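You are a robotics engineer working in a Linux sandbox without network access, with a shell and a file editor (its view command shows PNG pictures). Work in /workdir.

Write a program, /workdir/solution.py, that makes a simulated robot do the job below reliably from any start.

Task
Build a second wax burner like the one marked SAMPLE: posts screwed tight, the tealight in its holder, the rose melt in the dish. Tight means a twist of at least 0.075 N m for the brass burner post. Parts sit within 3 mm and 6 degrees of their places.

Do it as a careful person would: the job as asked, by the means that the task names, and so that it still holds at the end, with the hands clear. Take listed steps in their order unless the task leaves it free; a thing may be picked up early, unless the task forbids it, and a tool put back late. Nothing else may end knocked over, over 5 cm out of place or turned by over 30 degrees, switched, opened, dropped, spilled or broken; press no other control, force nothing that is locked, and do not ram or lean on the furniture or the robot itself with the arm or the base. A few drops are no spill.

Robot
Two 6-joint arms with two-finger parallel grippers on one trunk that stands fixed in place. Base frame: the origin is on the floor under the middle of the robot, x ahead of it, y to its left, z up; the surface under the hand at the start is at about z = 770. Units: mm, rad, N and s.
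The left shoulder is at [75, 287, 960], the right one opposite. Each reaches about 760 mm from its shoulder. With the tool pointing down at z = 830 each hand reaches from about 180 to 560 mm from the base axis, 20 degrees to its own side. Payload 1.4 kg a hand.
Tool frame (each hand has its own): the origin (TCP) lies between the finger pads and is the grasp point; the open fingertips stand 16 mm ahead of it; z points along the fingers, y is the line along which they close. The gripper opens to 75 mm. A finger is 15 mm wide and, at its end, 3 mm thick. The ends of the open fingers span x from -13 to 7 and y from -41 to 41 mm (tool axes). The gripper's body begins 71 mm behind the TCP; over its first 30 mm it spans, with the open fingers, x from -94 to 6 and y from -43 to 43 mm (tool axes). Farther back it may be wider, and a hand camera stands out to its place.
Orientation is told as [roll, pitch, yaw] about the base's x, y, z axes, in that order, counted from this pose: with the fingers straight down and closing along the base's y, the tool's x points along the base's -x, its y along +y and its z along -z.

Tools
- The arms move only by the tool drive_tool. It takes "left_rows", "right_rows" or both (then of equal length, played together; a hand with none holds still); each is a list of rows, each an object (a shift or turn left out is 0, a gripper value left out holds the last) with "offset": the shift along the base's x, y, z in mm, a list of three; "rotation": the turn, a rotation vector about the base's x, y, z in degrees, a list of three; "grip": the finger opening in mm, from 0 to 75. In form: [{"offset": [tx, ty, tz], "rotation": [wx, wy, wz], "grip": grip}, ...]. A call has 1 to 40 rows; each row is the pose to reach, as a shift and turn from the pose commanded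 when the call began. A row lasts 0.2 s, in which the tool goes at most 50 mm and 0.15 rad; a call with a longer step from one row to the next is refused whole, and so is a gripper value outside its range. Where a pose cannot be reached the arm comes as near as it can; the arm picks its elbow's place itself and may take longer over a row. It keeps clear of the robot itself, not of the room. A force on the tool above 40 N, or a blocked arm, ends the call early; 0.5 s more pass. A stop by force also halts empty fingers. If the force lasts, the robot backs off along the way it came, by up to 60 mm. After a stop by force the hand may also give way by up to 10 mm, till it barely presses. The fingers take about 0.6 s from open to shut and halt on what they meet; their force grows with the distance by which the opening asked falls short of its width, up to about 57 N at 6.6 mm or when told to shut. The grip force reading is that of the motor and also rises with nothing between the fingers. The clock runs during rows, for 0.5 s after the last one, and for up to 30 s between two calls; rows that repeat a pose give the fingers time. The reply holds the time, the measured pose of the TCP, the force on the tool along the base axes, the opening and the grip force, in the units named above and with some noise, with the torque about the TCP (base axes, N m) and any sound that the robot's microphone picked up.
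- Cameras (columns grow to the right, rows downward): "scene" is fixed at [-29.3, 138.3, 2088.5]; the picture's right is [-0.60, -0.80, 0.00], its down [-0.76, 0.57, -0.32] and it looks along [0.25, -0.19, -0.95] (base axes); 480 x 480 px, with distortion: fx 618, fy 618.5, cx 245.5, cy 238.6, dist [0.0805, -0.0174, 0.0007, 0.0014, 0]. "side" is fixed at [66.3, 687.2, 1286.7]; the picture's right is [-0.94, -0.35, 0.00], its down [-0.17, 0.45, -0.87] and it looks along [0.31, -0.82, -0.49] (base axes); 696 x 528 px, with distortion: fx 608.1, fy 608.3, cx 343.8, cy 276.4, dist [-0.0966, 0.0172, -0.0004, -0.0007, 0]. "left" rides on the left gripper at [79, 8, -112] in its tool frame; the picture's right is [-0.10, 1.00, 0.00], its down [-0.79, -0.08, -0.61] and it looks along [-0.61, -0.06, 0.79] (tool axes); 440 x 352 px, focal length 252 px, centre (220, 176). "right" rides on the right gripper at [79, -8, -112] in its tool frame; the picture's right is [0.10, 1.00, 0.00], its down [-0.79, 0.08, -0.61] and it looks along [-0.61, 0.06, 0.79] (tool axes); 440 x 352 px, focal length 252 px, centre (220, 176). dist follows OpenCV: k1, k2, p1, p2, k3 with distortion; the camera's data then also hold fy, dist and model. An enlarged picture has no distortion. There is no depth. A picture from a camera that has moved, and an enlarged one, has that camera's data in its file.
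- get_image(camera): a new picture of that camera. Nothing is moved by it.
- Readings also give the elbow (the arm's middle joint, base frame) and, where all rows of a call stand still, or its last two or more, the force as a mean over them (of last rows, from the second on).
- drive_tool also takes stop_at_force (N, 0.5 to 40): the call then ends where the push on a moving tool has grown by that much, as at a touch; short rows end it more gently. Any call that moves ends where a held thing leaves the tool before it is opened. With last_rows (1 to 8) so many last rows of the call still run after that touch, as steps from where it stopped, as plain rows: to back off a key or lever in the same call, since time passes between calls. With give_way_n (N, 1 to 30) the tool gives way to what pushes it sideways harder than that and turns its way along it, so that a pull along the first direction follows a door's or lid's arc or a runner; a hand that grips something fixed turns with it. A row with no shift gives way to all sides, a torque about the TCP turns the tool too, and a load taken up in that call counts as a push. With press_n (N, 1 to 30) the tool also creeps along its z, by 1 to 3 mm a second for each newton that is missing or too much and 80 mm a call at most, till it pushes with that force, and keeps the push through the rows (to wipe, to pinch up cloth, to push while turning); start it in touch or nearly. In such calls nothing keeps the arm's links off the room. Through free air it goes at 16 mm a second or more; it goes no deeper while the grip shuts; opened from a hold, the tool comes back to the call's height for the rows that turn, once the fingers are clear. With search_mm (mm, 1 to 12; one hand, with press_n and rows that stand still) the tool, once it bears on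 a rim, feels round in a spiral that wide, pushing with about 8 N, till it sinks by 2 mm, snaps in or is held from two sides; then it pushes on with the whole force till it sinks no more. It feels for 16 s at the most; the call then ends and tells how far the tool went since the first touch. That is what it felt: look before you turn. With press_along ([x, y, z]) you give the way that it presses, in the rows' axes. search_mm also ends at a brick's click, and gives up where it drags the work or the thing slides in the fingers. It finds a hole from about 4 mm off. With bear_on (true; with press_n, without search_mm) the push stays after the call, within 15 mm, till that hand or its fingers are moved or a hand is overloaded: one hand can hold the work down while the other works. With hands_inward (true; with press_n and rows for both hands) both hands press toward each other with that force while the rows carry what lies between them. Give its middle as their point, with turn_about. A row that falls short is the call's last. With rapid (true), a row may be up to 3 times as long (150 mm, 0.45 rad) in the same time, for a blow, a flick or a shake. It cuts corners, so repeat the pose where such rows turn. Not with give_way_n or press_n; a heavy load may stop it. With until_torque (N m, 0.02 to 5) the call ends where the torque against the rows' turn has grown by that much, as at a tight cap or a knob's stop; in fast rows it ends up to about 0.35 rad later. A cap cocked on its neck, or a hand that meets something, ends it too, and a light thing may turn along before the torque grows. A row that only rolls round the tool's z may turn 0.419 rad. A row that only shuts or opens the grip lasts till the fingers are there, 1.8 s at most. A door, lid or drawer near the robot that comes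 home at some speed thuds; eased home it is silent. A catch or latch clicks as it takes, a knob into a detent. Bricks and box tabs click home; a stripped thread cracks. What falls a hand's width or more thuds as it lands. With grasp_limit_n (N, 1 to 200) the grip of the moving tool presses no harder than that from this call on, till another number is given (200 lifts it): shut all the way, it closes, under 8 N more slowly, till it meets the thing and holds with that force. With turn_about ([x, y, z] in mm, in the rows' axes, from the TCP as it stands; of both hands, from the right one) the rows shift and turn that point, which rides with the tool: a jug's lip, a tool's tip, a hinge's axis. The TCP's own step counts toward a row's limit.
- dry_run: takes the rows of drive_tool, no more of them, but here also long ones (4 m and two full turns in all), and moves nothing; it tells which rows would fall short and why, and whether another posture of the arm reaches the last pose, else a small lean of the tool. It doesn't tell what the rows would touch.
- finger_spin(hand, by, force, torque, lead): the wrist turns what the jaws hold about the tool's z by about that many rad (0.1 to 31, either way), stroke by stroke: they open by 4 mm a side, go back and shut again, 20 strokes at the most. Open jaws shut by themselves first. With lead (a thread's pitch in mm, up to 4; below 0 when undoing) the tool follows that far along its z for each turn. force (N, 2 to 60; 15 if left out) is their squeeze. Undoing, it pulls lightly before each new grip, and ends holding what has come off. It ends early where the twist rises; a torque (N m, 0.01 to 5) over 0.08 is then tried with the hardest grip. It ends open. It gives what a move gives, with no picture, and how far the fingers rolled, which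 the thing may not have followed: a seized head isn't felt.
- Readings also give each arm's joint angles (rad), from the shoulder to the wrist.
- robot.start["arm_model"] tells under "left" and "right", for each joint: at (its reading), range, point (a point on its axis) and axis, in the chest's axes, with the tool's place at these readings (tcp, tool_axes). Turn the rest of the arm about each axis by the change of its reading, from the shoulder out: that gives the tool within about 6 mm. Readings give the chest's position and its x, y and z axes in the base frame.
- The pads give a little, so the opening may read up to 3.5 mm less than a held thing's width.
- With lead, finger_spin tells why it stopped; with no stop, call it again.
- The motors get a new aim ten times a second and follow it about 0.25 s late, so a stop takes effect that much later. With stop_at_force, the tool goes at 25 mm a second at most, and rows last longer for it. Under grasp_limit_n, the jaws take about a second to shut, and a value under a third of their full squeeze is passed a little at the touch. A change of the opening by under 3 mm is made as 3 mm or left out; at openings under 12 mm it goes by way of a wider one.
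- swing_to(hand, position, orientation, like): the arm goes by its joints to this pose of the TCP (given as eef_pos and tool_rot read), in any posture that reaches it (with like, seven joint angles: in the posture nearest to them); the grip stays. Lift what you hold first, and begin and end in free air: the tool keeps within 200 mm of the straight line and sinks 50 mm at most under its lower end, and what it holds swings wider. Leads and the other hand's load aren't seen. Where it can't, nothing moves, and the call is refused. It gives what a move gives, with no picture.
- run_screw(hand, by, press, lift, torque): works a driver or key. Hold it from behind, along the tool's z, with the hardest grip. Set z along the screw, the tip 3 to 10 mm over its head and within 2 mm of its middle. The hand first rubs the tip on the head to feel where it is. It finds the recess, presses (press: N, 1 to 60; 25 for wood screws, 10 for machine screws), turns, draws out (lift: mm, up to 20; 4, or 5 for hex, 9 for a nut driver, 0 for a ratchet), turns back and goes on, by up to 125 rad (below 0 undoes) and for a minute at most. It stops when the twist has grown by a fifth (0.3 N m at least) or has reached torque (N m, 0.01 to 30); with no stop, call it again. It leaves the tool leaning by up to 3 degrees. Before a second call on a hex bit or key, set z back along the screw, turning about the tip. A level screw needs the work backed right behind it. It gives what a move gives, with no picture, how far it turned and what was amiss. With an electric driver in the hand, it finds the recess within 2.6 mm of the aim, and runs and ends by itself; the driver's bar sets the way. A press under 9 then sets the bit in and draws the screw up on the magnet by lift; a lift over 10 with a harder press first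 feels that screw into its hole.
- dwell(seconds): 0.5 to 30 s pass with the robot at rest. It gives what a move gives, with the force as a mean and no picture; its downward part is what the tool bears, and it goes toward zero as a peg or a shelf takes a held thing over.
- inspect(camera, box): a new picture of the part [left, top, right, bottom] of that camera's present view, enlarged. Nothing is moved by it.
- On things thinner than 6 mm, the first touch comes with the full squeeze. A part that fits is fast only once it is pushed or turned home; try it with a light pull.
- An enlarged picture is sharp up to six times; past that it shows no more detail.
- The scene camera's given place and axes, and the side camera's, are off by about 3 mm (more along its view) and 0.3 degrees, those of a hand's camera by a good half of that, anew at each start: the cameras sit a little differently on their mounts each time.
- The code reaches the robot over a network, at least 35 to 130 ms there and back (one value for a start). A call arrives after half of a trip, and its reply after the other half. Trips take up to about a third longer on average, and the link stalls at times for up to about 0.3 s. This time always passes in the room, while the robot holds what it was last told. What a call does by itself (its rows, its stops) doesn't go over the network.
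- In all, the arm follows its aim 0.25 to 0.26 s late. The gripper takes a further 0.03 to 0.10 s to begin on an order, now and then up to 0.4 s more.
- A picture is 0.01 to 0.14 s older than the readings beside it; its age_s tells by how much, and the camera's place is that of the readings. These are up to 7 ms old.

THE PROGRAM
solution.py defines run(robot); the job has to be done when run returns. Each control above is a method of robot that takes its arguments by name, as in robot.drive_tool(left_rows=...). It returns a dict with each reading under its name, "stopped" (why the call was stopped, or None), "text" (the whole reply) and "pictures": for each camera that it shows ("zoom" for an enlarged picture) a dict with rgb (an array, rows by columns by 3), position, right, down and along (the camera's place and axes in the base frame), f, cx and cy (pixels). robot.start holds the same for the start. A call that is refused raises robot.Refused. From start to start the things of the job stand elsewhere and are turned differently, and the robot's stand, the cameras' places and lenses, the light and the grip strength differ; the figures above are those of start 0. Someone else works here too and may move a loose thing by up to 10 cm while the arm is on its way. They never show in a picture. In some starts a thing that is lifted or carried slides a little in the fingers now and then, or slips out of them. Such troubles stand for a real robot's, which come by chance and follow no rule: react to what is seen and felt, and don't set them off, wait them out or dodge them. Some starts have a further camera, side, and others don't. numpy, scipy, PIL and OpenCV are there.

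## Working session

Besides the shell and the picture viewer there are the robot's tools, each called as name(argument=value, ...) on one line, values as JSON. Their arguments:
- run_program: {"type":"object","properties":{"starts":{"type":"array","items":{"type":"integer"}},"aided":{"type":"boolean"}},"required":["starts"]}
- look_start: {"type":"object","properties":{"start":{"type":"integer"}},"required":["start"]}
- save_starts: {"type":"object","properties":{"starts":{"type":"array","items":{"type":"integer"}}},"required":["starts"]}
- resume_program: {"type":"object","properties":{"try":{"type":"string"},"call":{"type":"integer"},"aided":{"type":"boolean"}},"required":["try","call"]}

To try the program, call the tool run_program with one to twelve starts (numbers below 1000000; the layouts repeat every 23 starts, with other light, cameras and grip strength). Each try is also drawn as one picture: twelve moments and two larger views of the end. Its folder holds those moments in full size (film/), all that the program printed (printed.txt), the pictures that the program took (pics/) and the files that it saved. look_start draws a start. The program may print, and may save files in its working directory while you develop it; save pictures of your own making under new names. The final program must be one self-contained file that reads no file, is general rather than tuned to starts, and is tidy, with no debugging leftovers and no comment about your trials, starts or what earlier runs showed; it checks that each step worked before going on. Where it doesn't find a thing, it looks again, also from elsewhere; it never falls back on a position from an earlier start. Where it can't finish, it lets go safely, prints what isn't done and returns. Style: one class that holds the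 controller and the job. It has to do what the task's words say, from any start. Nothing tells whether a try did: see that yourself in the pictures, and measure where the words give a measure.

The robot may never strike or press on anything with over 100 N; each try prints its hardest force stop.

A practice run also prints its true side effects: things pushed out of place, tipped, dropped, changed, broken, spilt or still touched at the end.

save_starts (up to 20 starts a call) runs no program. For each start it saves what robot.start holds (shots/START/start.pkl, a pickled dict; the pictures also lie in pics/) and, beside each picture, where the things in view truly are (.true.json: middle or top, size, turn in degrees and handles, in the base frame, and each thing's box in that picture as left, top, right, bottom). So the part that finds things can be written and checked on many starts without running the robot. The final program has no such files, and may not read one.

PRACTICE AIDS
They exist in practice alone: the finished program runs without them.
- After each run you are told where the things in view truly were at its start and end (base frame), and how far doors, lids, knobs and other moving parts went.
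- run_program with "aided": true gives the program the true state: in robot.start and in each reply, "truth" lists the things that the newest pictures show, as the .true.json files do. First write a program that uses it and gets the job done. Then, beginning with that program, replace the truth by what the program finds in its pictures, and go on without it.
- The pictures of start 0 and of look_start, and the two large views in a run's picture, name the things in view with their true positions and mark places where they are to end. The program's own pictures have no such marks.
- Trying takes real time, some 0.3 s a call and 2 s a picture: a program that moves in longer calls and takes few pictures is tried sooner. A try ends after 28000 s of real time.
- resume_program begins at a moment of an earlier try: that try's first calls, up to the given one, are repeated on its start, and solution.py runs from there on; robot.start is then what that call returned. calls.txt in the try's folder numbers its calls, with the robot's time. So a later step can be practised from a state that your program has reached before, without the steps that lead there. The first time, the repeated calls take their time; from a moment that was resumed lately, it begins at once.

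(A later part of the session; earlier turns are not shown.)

```bash
cd /workdir && ls && ls dev src && cat src/a_geometry.py
```

```text
__pycache__
dev
pics
runs
shots
solution.py
src
start0
dev:
__pycache__
cal.pkl
cal.py
cal14.pkl
cal2.pkl
calx.pkl
collect.py
core.py
data.py
dims.py
fit1.py
fit2.py
hook.py
kin.py
lay.py
lay2.py
lg
m_left.png
m_scene.png
m_side.png
main.py
meas.py
mk
mock.py
mont.py
ov.py
reach.py
reach2.py
rect.py
seen.pkl
seen2.pkl
survey.py
t.png
t.py
t1.py
t2.py
t3.py
t4.py
t5.py
t6.py
t7.py
t8.py
t9.py
tile.py

src:
a_geometry.py
b_vision.py
c_motion.py
d_finding.py
"""Builds a wax burner like the sample: posts, tealight, ring, dish and rose melt.

Lengths are in mm. A pose is a 4 x 4 matrix. A stance is a hand's pose written as
(x, y, z, heading, tilt, bank), the angles in degrees; a positive tilt points the
fingers forward along the heading. A part's pose has its origin in the middle of its foot.
"""
from itertools import product
from types import SimpleNamespace as Record

import cv2
import numpy as np
from scipy.optimize import least_squares
from scipy.spatial.transform import Rotation

TABLE = 770.0
SIDES = {'left': 1, 'right': -1}
DOWN = np.diag([-1.0, 1.0, -1.0])


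class Trouble(Exception):
    """A step that did not work out."""


# ---------------------------------------------------------------- poses

def pose(place=(0, 0, 0), turn=(0, 0, 0)):
    """The pose with this origin and this rotation vector or matrix."""
    turn = np.asarray(turn, float)
    result = np.eye(4)
    result[:3, :3] = turn if turn.ndim == 2 else cv2.Rodrigues(turn)[0]
    result[:3, 3] = place
    return result


def upright(x, y, z=TABLE, yaw=0.0):
    return pose((x, y, z), (0, 0, np.radians(yaw)))


def inverse(frame):
    return pose(-frame[:3, :3].T @ frame[:3, 3], frame[:3, :3].T)


def carry(frame, points):
    return np.asarray(points, float) @ frame[:3, :3].T + frame[:3, 3]


def twist(frame):
    """A pose as six numbers: its origin and its rotation vector."""
    return np.r_[frame[:3, 3], Rotation.from_matrix(frame[:3, :3]).as_rotvec()]


def yaw_of(frame):
    return np.degrees(np.arctan2(frame[1, 0], frame[0, 0]))


def lean_of(frame):
    return np.degrees(np.arccos(np.clip(frame[2, 2], -1, 1)))


def wrap(angle, period=360):
    return (angle + period / 2) % period - period / 2


def unit(heading):
    return np.stack([np.cos(np.radians(heading)), np.sin(np.radians(heading)), 0 * np.asarray(heading)], -1)


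def gap(one, other):
    """The level distance between two poses."""
    return np.linalg.norm(one[:2, 3] - other[:2, 3])


def frames(stances):
    stances = np.asarray(stances, float)
    flat = stances.reshape(-1, 6)
    result = np.tile(np.eye(4), (len(flat), 1, 1))
    result[:, :3, :3] = Rotation.from_euler('ZYX', flat[:, 3:] * [1, -1, 1], degrees=True).as_matrix() @ DOWN
    result[:, :3, 3] = flat[:, :3]
    return result.reshape(stances.shape[:-1] + (4, 4))


def stance_of(frame):
    return np.r_[frame[:3, 3], Rotation.from_matrix(frame[:3, :3] @ DOWN).as_euler('ZYX', degrees=True) * [1, -1, 1]]


def shifted(stance, shift):
    return stance + np.r_[shift, 0, 0, 0]


def between(stances, step, turn):
    """Stances along the line through the given ones, at most so many mm and degrees apart."""
    result = []
    for one, other in zip(stances, stances[1:]):
        way = other - one
        count = int(max(np.linalg.norm(way[:3]) / step, np.linalg.norm(way[3:]) / turn)) + 1
        result.extend(one + way * (i + 1) / count for i in range(count))
    return np.array(result)


# ---------------------------------------------------------------- the arm

UPPER_ARM, FOREARM, BEND, WRIST_LINK = 264.0, np.hypot(245, 60), np.arctan2(60, 245), 74.0
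WRIST = np.array([-44.0, 0.0, -166.3])
JOINT_LOW = np.array([-2.0, -1.5, 0.52, -1.52, -1.4, -2.03])
JOINT_HIGH = np.array([2.0, 2.0, 2.8, 1.52, 1.4, 2.03])


def solve_arm(side, tools):
    """Joint angles for tool poses (NaN out of reach), and balls (x, y, z, r) round the arm."""
    axes = tools[:, :3, :3]
    shoulder = np.array([60.0, 300.0 * side, 960.0])
    wrist = tools[:, :3, 3] + axes @ WRIST
    azimuth = np.arctan2(wrist[:, 1] - shoulder[1], wrist[:, 0] - shoulder[0])
    ahead, across = unit(np.degrees(azimuth)), unit(np.degrees(azimuth) + 90)
    sway = np.sum(axes[:, :, 2] * across, 1)
    link = axes[:, :, 2] - across * sway[:, None]
    link /= np.linalg.norm(link, axis=1, keepdims=True)
    outward = np.cross(link, across)
    knuckle = wrist - WRIST_LINK * link
    far, high = np.sum((knuckle - shoulder) * ahead, 1) - 20, knuckle[:, 2] - shoulder[2]
    span = np.hypot(far, high)
    with np.errstate(invalid='ignore'):
        upper = np.arctan2(high, far) + np.arccos((UPPER_ARM ** 2 + span ** 2 - FOREARM ** 2) / (2 * UPPER_ARM * span))
    fore = np.arctan2(high - UPPER_ARM * np.sin(upper), far - UPPER_ARM * np.cos(upper)) - BEND
    angles = np.c_[azimuth, np.pi / 2 - upper, upper - fore, fore - np.arctan2(link[:, 2], np.sum(link * ahead, 1)),
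                   np.arcsin(sway), np.arctan2(-np.sum(axes[:, :, 1] * outward, 1), -np.sum(axes[:, :, 0] * outward, 1))]
    elbow = shoulder + ahead * (20 + UPPER_ARM * np.cos(upper))[:, None] + np.outer(UPPER_ARM * np.sin(upper), [0, 0, 1])
    balls = [(knuckle + 18 * across, 36), (knuckle - 18 * across, 36), (wrist + 60 * outward, 39), (wrist, 34),
             ((wrist + knuckle) / 2 + 45 * outward, 30)]
    balls += [(knuckle + (elbow - knuckle) * share, 38) for share in (0.2, 0.4, 0.7)]
    return angles, np.stack([np.c_[middle, np.full(len(tools), radius)] for middle, radius in balls], 1)


def tool_at(side, angles):
    return (pose((60, 300 * side, 960), (0, 0, angles[0])) @ pose((20, 0, 0), (0, angles[1], 0))
            @ pose((0, 0, UPPER_ARM), (0, angles[2] - np.pi / 2, 0)) @ pose((245, 0, 60), (0, angles[3] - np.pi / 2, 0))
            @ pose((0, 0, -WRIST_LINK), (angles[4], 0, 0)) @ pose(turn=(0, 0, angles[5])) @ pose(WRIST, DOWN))


# A finger is a flat web; for each depth along the tool's z: its back edge's x and its thickness.
WEB = [(16, -6, 3), (5, -15, 5), (-7, -26, 8), (-20, -37, 12), (-35, -50, 16), (-46, -72, 19), (-56, -94, 20),
       (-68, -94, 20)]


def finger_points(opening):
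    return np.array([(x, side * (opening / 2 + out), z) for side in (1, -1) for z, back, thick in WEB
                     for x in np.linspace(6, back, 2 + (6 - back) // 18) for out in (0, thick)])


def hand_balls(opening):
    """Balls (x, y, z, r) in the tool's frame that stand for the fingers, the gripper and its camera."""
    body = [(x, y, -71, 0) for x in np.linspace(6, -94, 7) for y in np.linspace(-43, 43, 6)]
    body += [(x, y, -92, 20) for x in (-14, -74) for y in (-24, 24)] + [(-44, 0, -120, 34)]
    camera = [(79, 0, -112, 24), (48, 0, -120, 12), (22, 0, -126, 12)]
    fingers = finger_points(opening)
    return np.vstack([np.c_[fingers, np.zeros(len(fingers))], body, camera])


def prism(frame, top, radius=0.0, half=(0, 0), bottom=0.0):
    """An obstacle: an upright box with rounded sides, as a row of numbers."""
    return [*frame[:2, 3], np.radians(yaw_of(frame)), *half, radius, bottom, top]


def distances(balls, prisms):
    """For each set of balls, the least distance to any of the obstacles."""
    x, y, z, radius = np.moveaxis(balls.astype(np.float32), -1, 0)
    least = np.full(len(balls), 99.0)
    for px, py, yaw, half_x, half_y, rounding, bottom, top in np.array(prisms, np.float32):
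        along = np.abs((x - px) * np.cos(yaw) + (y - py) * np.sin(yaw)) - half_x
        across = np.abs((y - py) * np.cos(yaw) - (x - px) * np.sin(yaw)) - half_y
        level = np.hypot(along.clip(0), across.clip(0)) + np.maximum(along, across).clip(None, 0) - rounding
        high = np.maximum(z - top, bottom - z)
        apart = np.hypot(level.clip(0), high.clip(0)) + np.maximum(level, high).clip(None, 0)
        least = np.minimum(least, (apart - radius).min(1))
    return least
```

```bash
cd /workdir && cat src/b_vision.py
```

```text
# ---------------------------------------------------------------- the parts

def shape(radius, height, rims=(), walls=(), lines=(), solids=(), paint=(), around=()):
    """What a thing looks like, in its own frame.

    rims: circles (x, y, z, r); walls: upright cylinders (x, y, r, low, high); lines: pairs of points;
    solids: tubes (x, y, inner r, r, low, high) that hide what is behind them;
    paint: pairs of a tone and points that have it; around: points that lack the first tone.
    """
    return Record(radius=radius, height=height, rims=list(rims), walls=list(walls), lines=list(lines),
                  solids=list(solids), paint=list(paint), around=np.array(around, float))


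def circle(radius, z, count=12, x=0.0, y=0.0):
    return [x, y, z] + radius * unit(np.linspace(0, 360, count, endpoint=False))


def circles(*rings):
    return np.vstack([circle(*ring) for ring in rings])


def box(xs, ys, zs):
    return np.array(list(product(xs, ys, zs)), float)


def loop(*corners):
    return list(zip(corners, corners[1:] + corners[:1]))


def joined(model, additions):
    """A shape together with others, each given with its upright pose in the first one's frame."""
    result = shape(**vars(model))
    for other, frame in additions:
        def moved(x, y):
            return carry(frame, (x, y, 0))[:2]

        lift = frame[2, 3]
        result.rims += [(*moved(x, y), z + lift, radius) for x, y, z, radius in other.rims]
        result.walls += [(*moved(x, y), radius, low + lift, high + lift) for x, y, radius, low, high in other.walls]
        result.solids += [(*moved(x, y), *radii, low + lift, high + lift) for x, y, *radii, low, high in other.solids]
        result.paint += [(tone, carry(frame, points)) for tone, points in other.paint]
        result.height = max(result.height, other.height + lift)
    return result


# Mean and spread of (brightness, red over green, green over blue), as logarithms relative to the counter's wood.
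TONES = {
    'slate': ((-0.55, -0.20, -0.29), (0.28, 0.06, 0.08)),
    'teal': ((-0.45, -0.80, -0.28), (0.45, 0.25, 0.12)),
    'white': ((0.35, -0.18, -0.24), (0.17, 0.06, 0.07)),
    'wax': ((-0.50, 0.29, 0.38), (0.40, 0.09, 0.14)),
    'brass': ((-0.55, 0.20, 0.70), (0.35, 0.08, 0.17)),
    'walnut': ((-0.60, 0.13, 0.03), (0.22, 0.05, 0.09)),
    'pale': ((0.05, 0.02, 0.09), (0.25, 0.05, 0.06)),
}
STUDS = circle(46, 0, 3)[:, :2]
SHAPES = {
    'base': shape(64, 29, rims=[(0, 0, 19, 64), (0, 0, 1.5, 64), (0, 0, 19.4, 25.6)],
                  walls=[(x, y, 2.85, 21.5, 28) for x, y in STUDS],
                  solids=[(0, 0, 26, 64, 1.5, 19)] + [(x, y, 0, 2.85, 20, 28.5) for x, y in STUDS],
                  paint=[('slate', circles((58, 20), (64, 9), (33, 20, 8), (10, 18, 4)))], around=circle(80, 10)),
    'holder': shape(24, 14, rims=[(0, 0, 13.8, 24), (0, 0, 14, 20.3), (0, 0, 0.5, 24)],
                    solids=[(0, 0, 20.3, 24, 0.5, 13.8), (0, 0, 0, 24, 0.5, 5)],
                    paint=[('teal', circles((22, 14), (24, 7), (10, 14, 6)))], around=circles((33, 7), (30, 17))),
    'tealight': shape(19, 16, rims=[(0, 0, 16, 19), (0, 0, 0, 19)], walls=[(0, 0, 19, 2, 14)], solids=[(0, 0, 0, 19, 0, 16)],
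                      paint=[('white', circles((14, 16), (7, 16, 6)))], around=circle(28, 18)),
    'post': shape(7.5, 96, rims=[(0, 0, 84.5, 7.5), (0, 0, 0.3, 7.5)], walls=[(0, 0, 7.5, 2, 83), (0, 0, 3.3, 86, 91)],
                  solids=[(0, 0, 0, 7.5, 0.3, 84.5), (0, 0, 0, 3.3, 84, 93)],
                  paint=[('brass', np.vstack([circle(7.5, z, 5) for z in range(8, 80, 14)]))]),
    'ring': shape(60, 11, rims=[(0, 0, 11, 60), (0, 0, 0, 60), (0, 0, 11, 29.4), (0, 0, 0, 27.6)]
                  + [(x, y, 11, 4.5) for x, y in STUDS], solids=[(0, 0, 28.5, 60, 0, 11)],
                  paint=[('pale', circles((55, 11), (35, 11, 8)))]),
    'dish': shape(31.5, 24, rims=[(0, 0, 23.8, 31.2), (0, 0, 24, 28.3), (0, 0, 12, 31.2), (0, 0, 0, 26.3)],
                  solids=[(0, 0, 28.3, 31.2, 12, 23.8), (0, 0, 0, 26.3, 0, 4), (0, 0, 24, 26.3, 4, 12)],
                  paint=[('teal', circles((29.5, 24), (31, 16), (16, 24, 6)))], around=circle(41, 20)),
    'rose': shape(17, 34, rims=[(0, 0, 0, 14.3)], walls=[(0, 0, 14.3, 1, 6)], solids=[(0, 0, 0, 14.3, 0, 28)],
                  paint=[('wax', circles((14.3, 5, 8), (14.3, 18, 8), (8, 28, 6)))], around=circle(27, 18)),
    'block': shape(90, 22, lines=loop((-85, -30, 22), (85, -30, 22), (85, 30, 22), (-85, 30, 22)),
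                   solids=[(x, 0, 9.4, 30, 0, 22) for x in (-55, 0, 55)],
                   paint=[('walnut', box((-76, -40, -20, 20, 40, 76), (-22, 0, 22), [22]))]),
    'stud': shape(3, 29, walls=[(0, 0, 2.85, 21.5, 28)], rims=[(0, 0, 29, 2.6)], solids=[(0, 0, 0, 2.85, 20, 28.5)]),
    'hole': shape(4.5, 11, rims=[(0, 0, 11, 4.5)]),
    'fingers': shape(0, 0, lines=[[(x, side * y, z) for x, y, z in line] for side in (1, -1) for line in (
        ((-10.6, 37.5, 10), (-34.4, 37.5, -25)), ((6, 40.7, 10), (6, 43.9, -8)), ((6, 45.4, -14), (6, 57.1, -42)))]),
}
# Where each part belongs: the part that carries it, and the height of its foot there.
SEATS = {'holder': ('base', 16.0), 'post': ('base', 20.0), 'tealight': ('holder', 5.0), 'ring': ('base', 105.0),
         'dish': ('ring', -1.0), 'rose': ('dish', 3.0)}
FOOTPRINTS = {'block': (85, 30), 'sample': (80, 70)}
BLOCK_HOLES = [upright(x, 0, 6) for x in (-55, 0, 55)]
SHAPES['sample'] = joined(shape(105, 151, paint=[('white', box([-72], (-38, -12, 12, 38), (12, 34)))]), [
    (SHAPES['base'], upright(11, 0, 6)), (SHAPES['holder'], upright(11, 0, 22)), (SHAPES['ring'], upright(11, 0, 111)),
    (SHAPES['dish'], upright(11, 0, 110)), *[(SHAPES['post'], upright(11 + x, y, 26)) for x, y in STUDS]])


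def outline(model, eye):
    """Points on a shape's edges as seen from eye, and the edges' directions there."""
    points, ways = [], []
    for x, y, z, radius in model.rims:
        count = max(14, int(1.6 * radius))
        points.append(circle(radius, z, count, x, y))
        ways.append(np.cross([0, 0, 1], circle(1, 0, count)))
    lines = list(model.lines)
    for (x, y, radius, low, high), side in product(model.walls, (1, -1)):
        away = max(np.hypot(eye[0] - x, eye[1] - y), radius)
        foot = [x, y, 0] + radius * unit(np.degrees(np.arctan2(eye[1] - y, eye[0] - x) + side * np.arccos(radius / away)))
        lines.append((foot + [0, 0, low], foot + [0, 0, high]))
    for one, other in np.array(lines, float):
        length = np.linalg.norm(other - one)
        points.append(np.linspace(one, other, int(np.clip(length / 2.5, 5, 40))))
        ways.append(np.tile((other - one) / length, (len(points[-1]), 1)))
    return np.vstack(points), np.vstack(ways)


def hidden(points, eye, things):
    """Which points lie behind one of the things, each a shape and its pose."""
    result = np.zeros(points.shape[:-1], bool)
    for model, frame in things:
        local = carry(inverse(frame), points)
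        ray = carry(inverse(frame), eye) - local
        rise = np.where(np.abs(ray[..., 2]) < 1e-6, 1e-6, ray[..., 2])
        for x, y, inner, outer, low, high in model.solids:
            ends = np.sort([(low + 0.15 - local[..., 2]) / rise, (high - 0.15 - local[..., 2]) / rise], 0).clip(0, 1)
            start, way = local[..., :2] - [x, y], ray[..., :2]
            nearest = np.clip(-np.sum(start * way, -1) / np.sum(way * way, -1), *ends)
            spans = np.linalg.norm(start + np.stack([*ends, nearest])[..., None] * way, axis=-1)
            result |= (ends[1] > ends[0]) & (spans[2] < outer - 0.15) & (spans[:2].max(0) > inner + 0.15)
    return result


# ---------------------------------------------------------------- pictures

def project(view, points):
    """Array coordinates (column, row) of points given in the base frame."""
    local = carry(view.inward, points)
    return view.centre + view.focal * local[..., :2] / np.maximum(local[..., 2:], 1.0)


def sample(image, pixels):
    """An image's values at these array coordinates; zero outside."""
    count = pixels.size // 2
    rows = np.zeros((count // 1000 + 1, 1000, 2), np.float32)
    rows.reshape(-1, 2)[:count] = pixels.reshape(-1, 2)
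    values = cv2.remap(image, rows, None, cv2.INTER_LINEAR)
    return values.reshape(rows.size // 2, -1)[:count].reshape(pixels.shape[:-1] + image.shape[2:])


def make_view(picture, camera, tool, opening):
    """A picture with its camera's pose, its tones, and the pixels that the fingers leave free."""
    colours = cv2.GaussianBlur(picture['rgb'].astype(np.float32) / 255, (0, 0), 0.7)
    view = Record(lab=cv2.cvtColor(colours, cv2.COLOR_RGB2LAB), camera=camera, inward=inverse(camera),
                  focal=picture['f'], centre=np.array([picture['cx'], picture['cy']]) - 0.5,
                  free=np.zeros(colours.shape[:2], np.float32), tones={})
    view.free[2:-2, 2:-2] = 1
    pieces = [[(x, side * (opening / 2 + out), z + 1.5) for z, back, thick in pair for x in (8, back - 2)
               for out in (-1.5, thick + 3)] for side in (1, -1) for pair in zip(WEB, WEB[1:])]
    for piece in pieces + [list(product((8, -94), (-55, 55), (-54, -90)))]:
        cv2.fillConvexPoly(view.free, cv2.convexHull(project(view, carry(tool, piece)).astype(np.int32)), 0)
    view.logs = np.log(colours + 0.03) @ np.float32([[0.3, 1, 0], [0.5, -1, 1], [0.2, 0, -1]])
    return view


def wood_tone(view):
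    logs = view.logs[view.free > 0]
    woody = (logs[:, 1] > 0.08) & (logs[:, 2] > 0.08)
    return np.median(logs[woody] if woody.any() else logs, 0)


def toned(view, tone):
    """How much each pixel has this tone, from 0 to 1."""
    if tone not in view.tones:
        mean, spread = np.float32(TONES[tone])
        view.tones[tone] = view.free / (1 + (np.sum(((view.logs - view.wood - mean) / spread) ** 2, -1) / 4) ** 3)
    return view.tones[tone]


def pixels_per_mm(view, frame):
    return view.focal / max(carry(view.inward, frame[:3, 3])[2], 50)


def edge_normals(view, points, ways):
    pixels = project(view, points)
    along = project(view, points + 0.1 * ways) - pixels
    return pixels, along[..., ::-1] * [1, -1] / (np.linalg.norm(along, axis=-1, keepdims=True) + 1e-9)


def paint_scores(view, model, frame, shifts, others=()):
    """For each shift of a shape, how well the picture's tones bear it out, from 0 to 1."""
    def share(tone, points, covers):
        """The share of the points in view that have the tone; a few unseen ones count against it."""
        points = carry(frame, points)
        points = points[~hidden(points, view.camera[:3, 3], covers)]
        if not len(points):
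            return np.full(len(shifts), 0.5)
        pixels = project(view, points + shifts[:, None])
        return sample(toned(view, tone), pixels).mean(1) / sample(view.free, pixels).mean(1).clip(0.6)

    score = np.mean([share(tone, points, [(model, frame), *others]) for tone, points in model.paint], 0)
    return score * (1 - share(model.paint[0][0], model.around, [])) ** 2 if len(model.around) else score


def edge_scores(view, model, frame, shifts, slack, others=()):
    """For each shift of a shape, how well the picture's edges bear it out, from 0 to 1."""
    eye = view.camera[:3, 3]
    points, ways = outline(model, carry(inverse(frame), eye))
    points, ways = carry(frame, points), ways @ frame[:3, :3].T
    shown = ~hidden(points, eye, [(model, frame)])
    points = points[shown] + shifts[:, None]
    pixels, normals = edge_normals(view, points, ways[shown])
    blur = max(0.6, slack * pixels_per_mm(view, frame))
    soft = cv2.GaussianBlur(view.lab, (0, 0), blur)
    strength = np.linalg.norm(sample(soft, pixels + blur * normals) - sample(soft, pixels - blur * normals), axis=-1)
    shown = (sample(view.free, pixels) > 0.99) & ~hidden(points, eye, others)
    return np.mean(np.where(shown, strength / (strength + 8), 0.12), 1)


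def grid(half_x, half_y, step):
    xs, ys = (step * np.arange(-round(half / step), round(half / step) + 1) for half in (half_x, half_y))
    return np.array([(x, y, 0) for x in xs for y in ys], float)


def likely_poses(view, model, guesses, shifts, others=(), count=3):
    """The poses, among all shifts of all guesses, at which a shape is most likely; the best come first."""
    scores = np.array([paint_scores(view, model, guess, shifts, others) for guess in guesses])
    if model.paint[0][0] == 'pale':
        tops = shape(0, 0, rims=[rim for rim in model.rims if rim[:3] == (0, 0, 11)])
        scores = np.sqrt(scores) * 1.6 * np.array([edge_scores(view, tops, guess, shifts, 1.6, others) for guess in guesses])
    places = np.array([guess[:3, 3] + shifts for guess in guesses])
    result = []
    while len(result) < count and scores.max() > 0.3:
        which, shift = np.unravel_index(np.argmax(scores), scores.shape)
        result.append(pose(shifts[shift]) @ guesses[which])
        scores[np.linalg.norm(places - places[which, shift], axis=2) < max(15, model.radius / 2)] = 0
    return result


def slide(view, model, frame, shifts, others=()):
    """The pose shifted to where the picture's edges and tones bear a shape out best."""
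    scores = edge_scores(view, model, frame, shifts, 0.9, others) * (0.3 + paint_scores(view, model, frame, shifts, others))
    return pose(shifts[np.argmax(scores)]) @ frame


def turn_to_marks(view, marks, frame, others=()):
    """The pose turned so that its three marks (studs, posts or holes) lie where the picture shows them."""
    shifts = circle(46, 0, 360) @ frame[:3, :3].T
    total = sum(np.roll(edge_scores(view, mark, frame, shifts, 0.5, others), -120 * i) for i, mark in enumerate(marks))
    turns = wrap(np.arange(360))
    return frame @ upright(0, 0, 0, turns[np.argmax(total * (1 - np.abs(turns) / 2000))])


def fit(view, model, guess, spread, others=(), reach=2.5):
    """Moves a shape from its guessed pose onto the picture's edges.

    spread: how far the guess may be off along and about its own axes (mm, degrees).
    Gives the pose, the share of the edge points in view that match, and the share that is in view.
    """
    stiffness = np.diag(1 / np.r_[spread[:3], np.radians(spread[3:])] ** 2)
    frame, scale, eye = guess, pixels_per_mm(view, guess), view.camera[:3, 3]
    least = max(1.5, 0.6 * scale)
    for width in np.geomspace(max(reach * scale, least), least, 6):
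        points, ways = outline(model, carry(inverse(frame), eye))
        world = carry(frame, points)
        pixels, normals = edge_normals(view, world, ways @ frame[:3, :3].T)
        facing = ~hidden(world, eye, [(model, frame)])
        shown = facing & (sample(view.free, pixels) > 0.99) & ~hidden(world, eye, others)
        if shown.sum() < 10:
            return Record(pose=guess, match=0.0, shown=0.0, doubt=np.eye(6))
        points, normals = points[shown], normals[shown]
        found, trust = seek_edges(view, pixels[shown], normals, width)
        for noise in np.maximum(width / np.array([2, 3, 5, 7]), least / 5):
            nudged = [frame] + [frame @ pose(step[:3], step[3:]) for step in 1e-4 * np.eye(6)]
            misses = np.array([np.sum((project(view, carry(one, points)) - found) * normals, 1) for one in nudged])
            slopes, miss = (misses[1:] - misses[0]) / 1e-4, misses[0]
            weighed = slopes * trust / (noise ** 2 + miss ** 2) / 4
            step = np.linalg.solve(weighed @ slopes.T + stiffness, -weighed @ miss - stiffness @ twist(inverse(guess) @ frame))
            frame = frame @ pose(step[:3], step[3:])
    return Record(pose=frame, match=np.mean(trust * (np.abs(miss) < 0.45 * least)), shown=shown.sum() / facing.sum(),
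                  doubt=np.linalg.inv(weighed @ slopes.T + 1e-3 * stiffness))


def seek_edges(view, pixels, normals, width):
    """For each point the best edge within so many pixels along its normal, and how far to trust it."""
    offsets, blur = np.linspace(-width, width, 25), max(0.7, width / 8)
    spots = pixels[:, None] + normals[:, None] * offsets[:, None]
    across, along = blur * normals[:, None], normals[:, None, ::-1] * [blur, -blur]
    change = sum(side * sample(view.lab, spots + side * across + step * along) for side in (1, -1) for step in (-1.5, 0, 1.5))
    profile = np.linalg.norm(change, axis=2) / 3
    middle = profile[:, 1:-1]
    merit = (middle >= profile[:, :-2]) * (middle > profile[:, 2:]) * middle / (middle + 8)
    best = np.argmax(merit * np.exp(-0.7 * (offsets[1:-1] / width) ** 2), 1)
    before, peak, after = (profile[np.arange(len(best)), best + i] for i in range(3))
    shift = offsets[best + 1] + width / 24 * ((before - after) / np.minimum(before - 2 * peak + after, -1e-6)).clip(-1, 1)
    return pixels + normals * shift[:, None], np.clip(peak / 5, 0, 1) ** 2 * (merit.max(1) > 0)


def examine(view, model, guesses, shifts, spread, others=(), marks=None):
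    """Finds a shape in a view; gives the best fit with a score from 0 to 1, or None."""
    best = None
    for frame in likely_poses(view, model, guesses, shifts, others):
        ray = frame[:3, 3] - view.camera[:3, 3]
        depths = np.outer(np.arange(-(spread[2] // 5), spread[2] // 5 + 1), 10 * ray / np.linalg.norm(ray))
        frame = slide(view, model, frame, np.vstack([grid(12, 12, 1.5) + depth for depth in depths]), others)
        if marks:
            frame = fit(view, model, frame, [*spread[:5], 0.1], others, 2.5 + spread[3] / 2).pose
            frame = turn_to_marks(view, marks, frame, others)
        seen = fit(view, model, frame, spread, others, 2.5 + (0 if marks else spread[5] / 2))
        paint = paint_scores(view, model, seen.pose, np.zeros((1, 3)), others)[0]
        seen.score = seen.match * min(1, paint / 0.55) * min(1, seen.shown / 0.4)
        if best is None or seen.score > best.score:
            best = seen
    return best
```

```bash
cd /workdir && cat src/c_motion.py
```

```text
class BurnerBuilder:
    """The controller and the job."""

    def __init__(self, robot):
        self.robot = robot
        self.readings = dict(robot.start)
        self.parts = {name: Record(name=name, kind=name.split()[0], pose=None, carrier=None, local=None)
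                      for name in ('sample', 'base', 'block', 'holder', 'post 1', 'post 2', 'post 3', 'tealight',
                                   'ring', 'dish', 'rose')}
        self.base = self.parts['base']
        self.counter = np.array([[255, -520], [865, 520.0]])
        self.sightings, self.spots = [], []
        self.furniture = [prism(upright(0, 0), TABLE + 130, half=(2000, 2000)),
                          prism(upright(1020, 0), 2000, half=(500, 2000))]
        self.arms = []
        for name, side in SIDES.items():
            arm = Record(name=name, side=side, errors=np.zeros(9), opening=75.0, load=None, hold=None, woods=[])
            arm.sent = self.read_pose(arm)
            arm.mount = inverse(arm.sent) @ self.camera_of(robot.start['pictures'][name])
            arm.eye = arm.mount
            self.arms.append(arm)

    # ------------------------------------------------------------ readings and motion

    @staticmethod
    def camera_of(picture):
        left, _, right = np.linalg.svd(np.array([picture['right'], picture['down'], picture['along']]).T)
        return pose(picture['position'], left @ right)

    def read_pose(self, arm):
        turn = Rotation.from_euler('xyz', self.readings[arm.name + '_tool_rot']).as_matrix()
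        return pose(self.readings[arm.name + '_eef_pos'], turn @ DOWN)

    @staticmethod
    def read_angles(arm, read):
        angles = solve_arm(arm.side, read[None])[0][0]
        if np.isnan(angles).any():
            raise Trouble(f'the {arm.name} arm is at the end of its reach')
        return angles

    def true_pose(self, arm, read):
        """Where the tool is when it reads so: the joints' and the shoulder's errors are added."""
        return pose(arm.errors[6:]) @ tool_at(arm.side, self.read_angles(arm, read) + arm.errors[:6])

    def pose_to_send(self, arm, true):
        return tool_at(arm.side, self.read_angles(arm, pose(-arm.errors[6:]) @ true) - arm.errors[:6])

    def tool(self, arm):
        return self.true_pose(arm, self.read_pose(arm))

    def stance(self, arm):
        return stance_of(self.tool(arm))

    def drive(self, arm, rows, **options):
        reply = self.robot.drive_tool(**{arm.name + '_rows': rows}, **options)
        self.readings.update(reply)
        return reply['stopped']

    def move(self, arm, stances, step=30.0, turn=6.5, in_touch=False, **options):
        """Goes through these stances; returns why it was stopped, or None.

        In free air the rows start from the measured pose, which takes out the arm's lag.
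        In touch they go on from the last aim, so that the pressure stays known.
        """
        if not in_touch:
            arm.sent = self.read_pose(arm)
        path = between([stance_of(self.true_pose(arm, arm.sent)), *stances], step, turn)
        aims = [self.pose_to_send(arm, frame) for frame in frames(path)]
        for first in range(0, len(aims), 40):
            rows = [{'offset': (aim[:3, 3] - arm.sent[:3, 3]).tolist(),
                     'rotation': Rotation.from_matrix(aim[:3, :3] @ arm.sent[:3, :3].T).as_rotvec(degrees=True).tolist()}
                    for aim in aims[first:first + 40]]
            stopped = self.drive(arm, rows, **options)
            if stopped:
                arm.sent = self.read_pose(arm)
                return stopped
            arm.sent = aims[first + len(rows) - 1]
        return None

    def go(self, arm, stances, **options):
        stopped = self.move(arm, stances, **options)
        if stopped:
            raise Trouble(f'the {arm.name} arm was stopped: {stopped}')

    def settle(self, arm, goal, within=0.5, step=8.0):
        """Goes to a nearby stance and corrects until the readings agree with it."""
        for _ in range(6):
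            self.go(arm, [goal], step=step, turn=3)
            miss = self.stance(arm) - goal
            if np.linalg.norm(miss[:3]) < within and np.linalg.norm(miss[3:]) < 2 * within:
                break

    def set_grip(self, arm, opening, force=200):
        self.drive(arm, [{'grip': opening}], grasp_limit_n=force)
        arm.opening = self.readings[arm.name + '_opening']

    # ------------------------------------------------------------ keeping clear

    def obstacles(self, skip=()):
        return self.furniture + [self.bulk(part) for part in self.parts.values()
                                 if part.pose is not None and not any(part is other for other in skip)]

    @staticmethod
    def bulk(part):
        model = SHAPES[part.kind]
        top = part.pose[2, 3] + model.height
        if part.kind in FOOTPRINTS:
            return prism(part.pose, top, half=FOOTPRINTS[part.kind])
        return prism(part.pose, top, model.radius)

    def clearance(self, arm, stances, opening, skip=(), load=None):
        """How far the arm, and a load given as (kind, pose in the tool), stay from all things; below 0: not possible."""
        stances = np.asarray(stances, float)
        tools = frames(stances.reshape(-1, 6))
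        angles, links = solve_arm(arm.side, pose(-arm.errors[6:]) @ tools)
        read = angles - arm.errors[:6]
        play = 150 * np.c_[read - JOINT_LOW, JOINT_HIGH - read, angles[:, 2] - JOINT_LOW[2]].min(1)
        able = play > -15
        balls = hand_balls(opening)
        if load:
            model = SHAPES[load[0]]
            skin = [model.radius * unit(angle) + [0, 0, z] for angle in range(0, 360, int(np.clip(700 / model.radius, 10, 90)))
                    for z in np.linspace(0, model.height, 2 + int(model.height) // 30)]
            balls = np.vstack([balls, np.c_[carry(load[1], skin), np.zeros(len(skin))]])
        tools = tools[able]
        hand = np.tile(balls, (len(tools), 1, 1))
        hand[..., :3] = balls[:, :3] @ tools[:, :3, :3].transpose(0, 2, 1) + tools[:, None, :3, 3]
        result = np.full(len(able), -99.0)
        result[able] = np.minimum(play[able], distances(np.concatenate([hand, links[able]], 1), self.obstacles(skip)))
        return result.reshape(stances.shape[:-1])

    def route(self, arm, start, goal, opening, load=None, skip=()):
        """The shortest way between two stances, by way of at most two raised or drawn-back ones; None if there is none."""
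        def room(stances):
            return self.clearance(arm, stances, opening, skip, load)

        def length(one, other):
            return np.linalg.norm((other - one) * [1, 1, 1.5, 1, 1, 1])

        def stations(end):
            inward = np.array([60, 300 * arm.side, end[2]]) - end[:3]
            ways = [np.array([-1, 0, 0]), inward / np.linalg.norm(inward)]
            spots = np.unique([shifted(end, way * back + [0, 0, rise]) for way in ways for back in (0, 50, 110, 180, 250)
                               for rise in (0, 12, 35, 70, 115, 160)], axis=0)
            homes = [[x, y * arm.side, 970, -25 * arm.side, *(end[4:] if load else (20, 0))] for x in (290, 350) for y in (30, 200)]
            spots = np.vstack([spots, homes])
            return spots[room(spots) >= need - 0.01]

        def is_free(one, other):
            key = (*one, *other)
            if key not in known:
                path = between([one, other], 9, 4)
                wanted = np.minimum(14, np.minimum(
                    ends[0] - 1 + 0.2 * np.linalg.norm(path - start, axis=1),
                    ends[1] - 1 + 0.2 * np.linalg.norm(path - goal, axis=1)))
                known[key] = np.all(room(path) >= np.minimum(wanted, margin))
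            return known[key]

        ends = room([start, goal])
        if ends[1] < 0:
            return None
        for margin in (14, 5, 1.5):
            known, need = {}, min(margin, *ends)
            pairs = sorted(product(stations(start), stations(goal)),
                           key=lambda pair: length(start, pair[0]) + length(*pair) + length(pair[1], goal))
            for one, other in pairs:
                if is_free(start, one) and is_free(other, goal) and is_free(one, other):
                    return [one, other, goal]
        return None

    def travel(self, arm, goal):
        """Takes a hand to a stance by a free way, with the other one out of the way."""
        for other in self.arms:
            if other is not arm:
                self.park(other)
        self.follow(arm, goal)

    def follow(self, arm, goal):
        load = arm.load and (arm.load.kind, arm.hold)
        way = self.route(arm, self.stance(arm), goal, arm.opening, load, [arm.load])
        if way is None:
            raise Trouble(f'the {arm.name} arm has no free way')
        self.go(arm, way, step=20 if arm.load else 30)

    def park(self, arm):
        rest = np.array([270, 400 * arm.side, 980, 0, 15, 0.0])
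        if np.linalg.norm(self.stance(arm) - rest) > 50:
            self.follow(arm, rest)

    # ------------------------------------------------------------ looking

    def snap(self, arm, point=None, radius=0.0):
        """A view from a hand's camera: the whole picture, or one enlarged round a point."""
        if point is None:
            picture = self.robot.get_image(camera=arm.name)['pictures'][arm.name]
        else:
            whole = self.robot.start['pictures'][arm.name]
            size = np.array(whole['rgb'].shape[1::-1])
            local = carry(inverse(self.tool(arm) @ arm.eye), point)
            depth = max(local[2], 30)
            half = size * np.clip(radius * whole['f'] / depth * np.linalg.norm(local) / depth / size[1], 1 / 10, 1 / 2)
            middle = np.clip([whole['cx'], whole['cy']] + whole['f'] * local[:2] / depth, half, size - half)
            box = np.r_[middle - half, middle + half].round().astype(int).tolist()
            picture = self.robot.inspect(camera=arm.name, box=box)['pictures']['zoom']
        read = self.camera_of(picture) @ inverse(arm.mount)
        tool = self.true_pose(arm, read)
        view = make_view(picture, tool @ arm.eye, tool, arm.opening)
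        if len(arm.woods) < 15:
            arm.woods.append(wood_tone(view))
        view.arm, view.read, view.tool, view.wood = arm, read, tool, np.median(arm.woods, 0)
        return view

    @staticmethod
    def aimed(arm, point, distance, heading, tilt, bank=0.0):
        """The stance from which a hand's camera sees a point at that distance, clear of the fingers."""
        stance = np.array([0, 0, 0, heading, tilt, bank], float)
        sight = arm.eye[:3, 3] + distance * np.array([-np.sin(0.33), 0, np.cos(0.33)])
        return shifted(stance, point - carry(frames(stance), sight))

    def varied_views(self, arm, point, count):
        """Stances that see a point with the joints set as differently as possible, in a short round."""
        stances = np.array([self.aimed(arm, point, *choice) for choice in product(
            (170, 210, 260, 320, 380), range(-120, 121, 15), range(-15, 50, 10), (-20, 0, 20))])
        sight = point - (frames(stances) @ arm.eye)[:, :3, 3]
        slanted = np.hypot(sight[:, 0], sight[:, 1]) > -0.3 * sight[:, 2]
        stances = stances[(self.clearance(arm, stances, 75) > 22) & (stances[:, 0] > 230) & slanted]
        angles = solve_arm(arm.side, frames(stances))[0] * [2, 1.5, 1, 1, 1, 0.7]
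        chosen = [np.argmin(np.linalg.norm(angles - np.median(angles, 0), axis=1))]
        while len(chosen) < count:
            chosen.append(np.argmax(np.linalg.norm(angles[:, None] - angles[chosen], axis=2).min(1)))
        tour = [chosen.pop(0)]
        while chosen:
            tour.append(chosen.pop(np.argmin(np.linalg.norm(stances[chosen] - stances[tour[-1]], axis=1))))
        return stances[tour]
```

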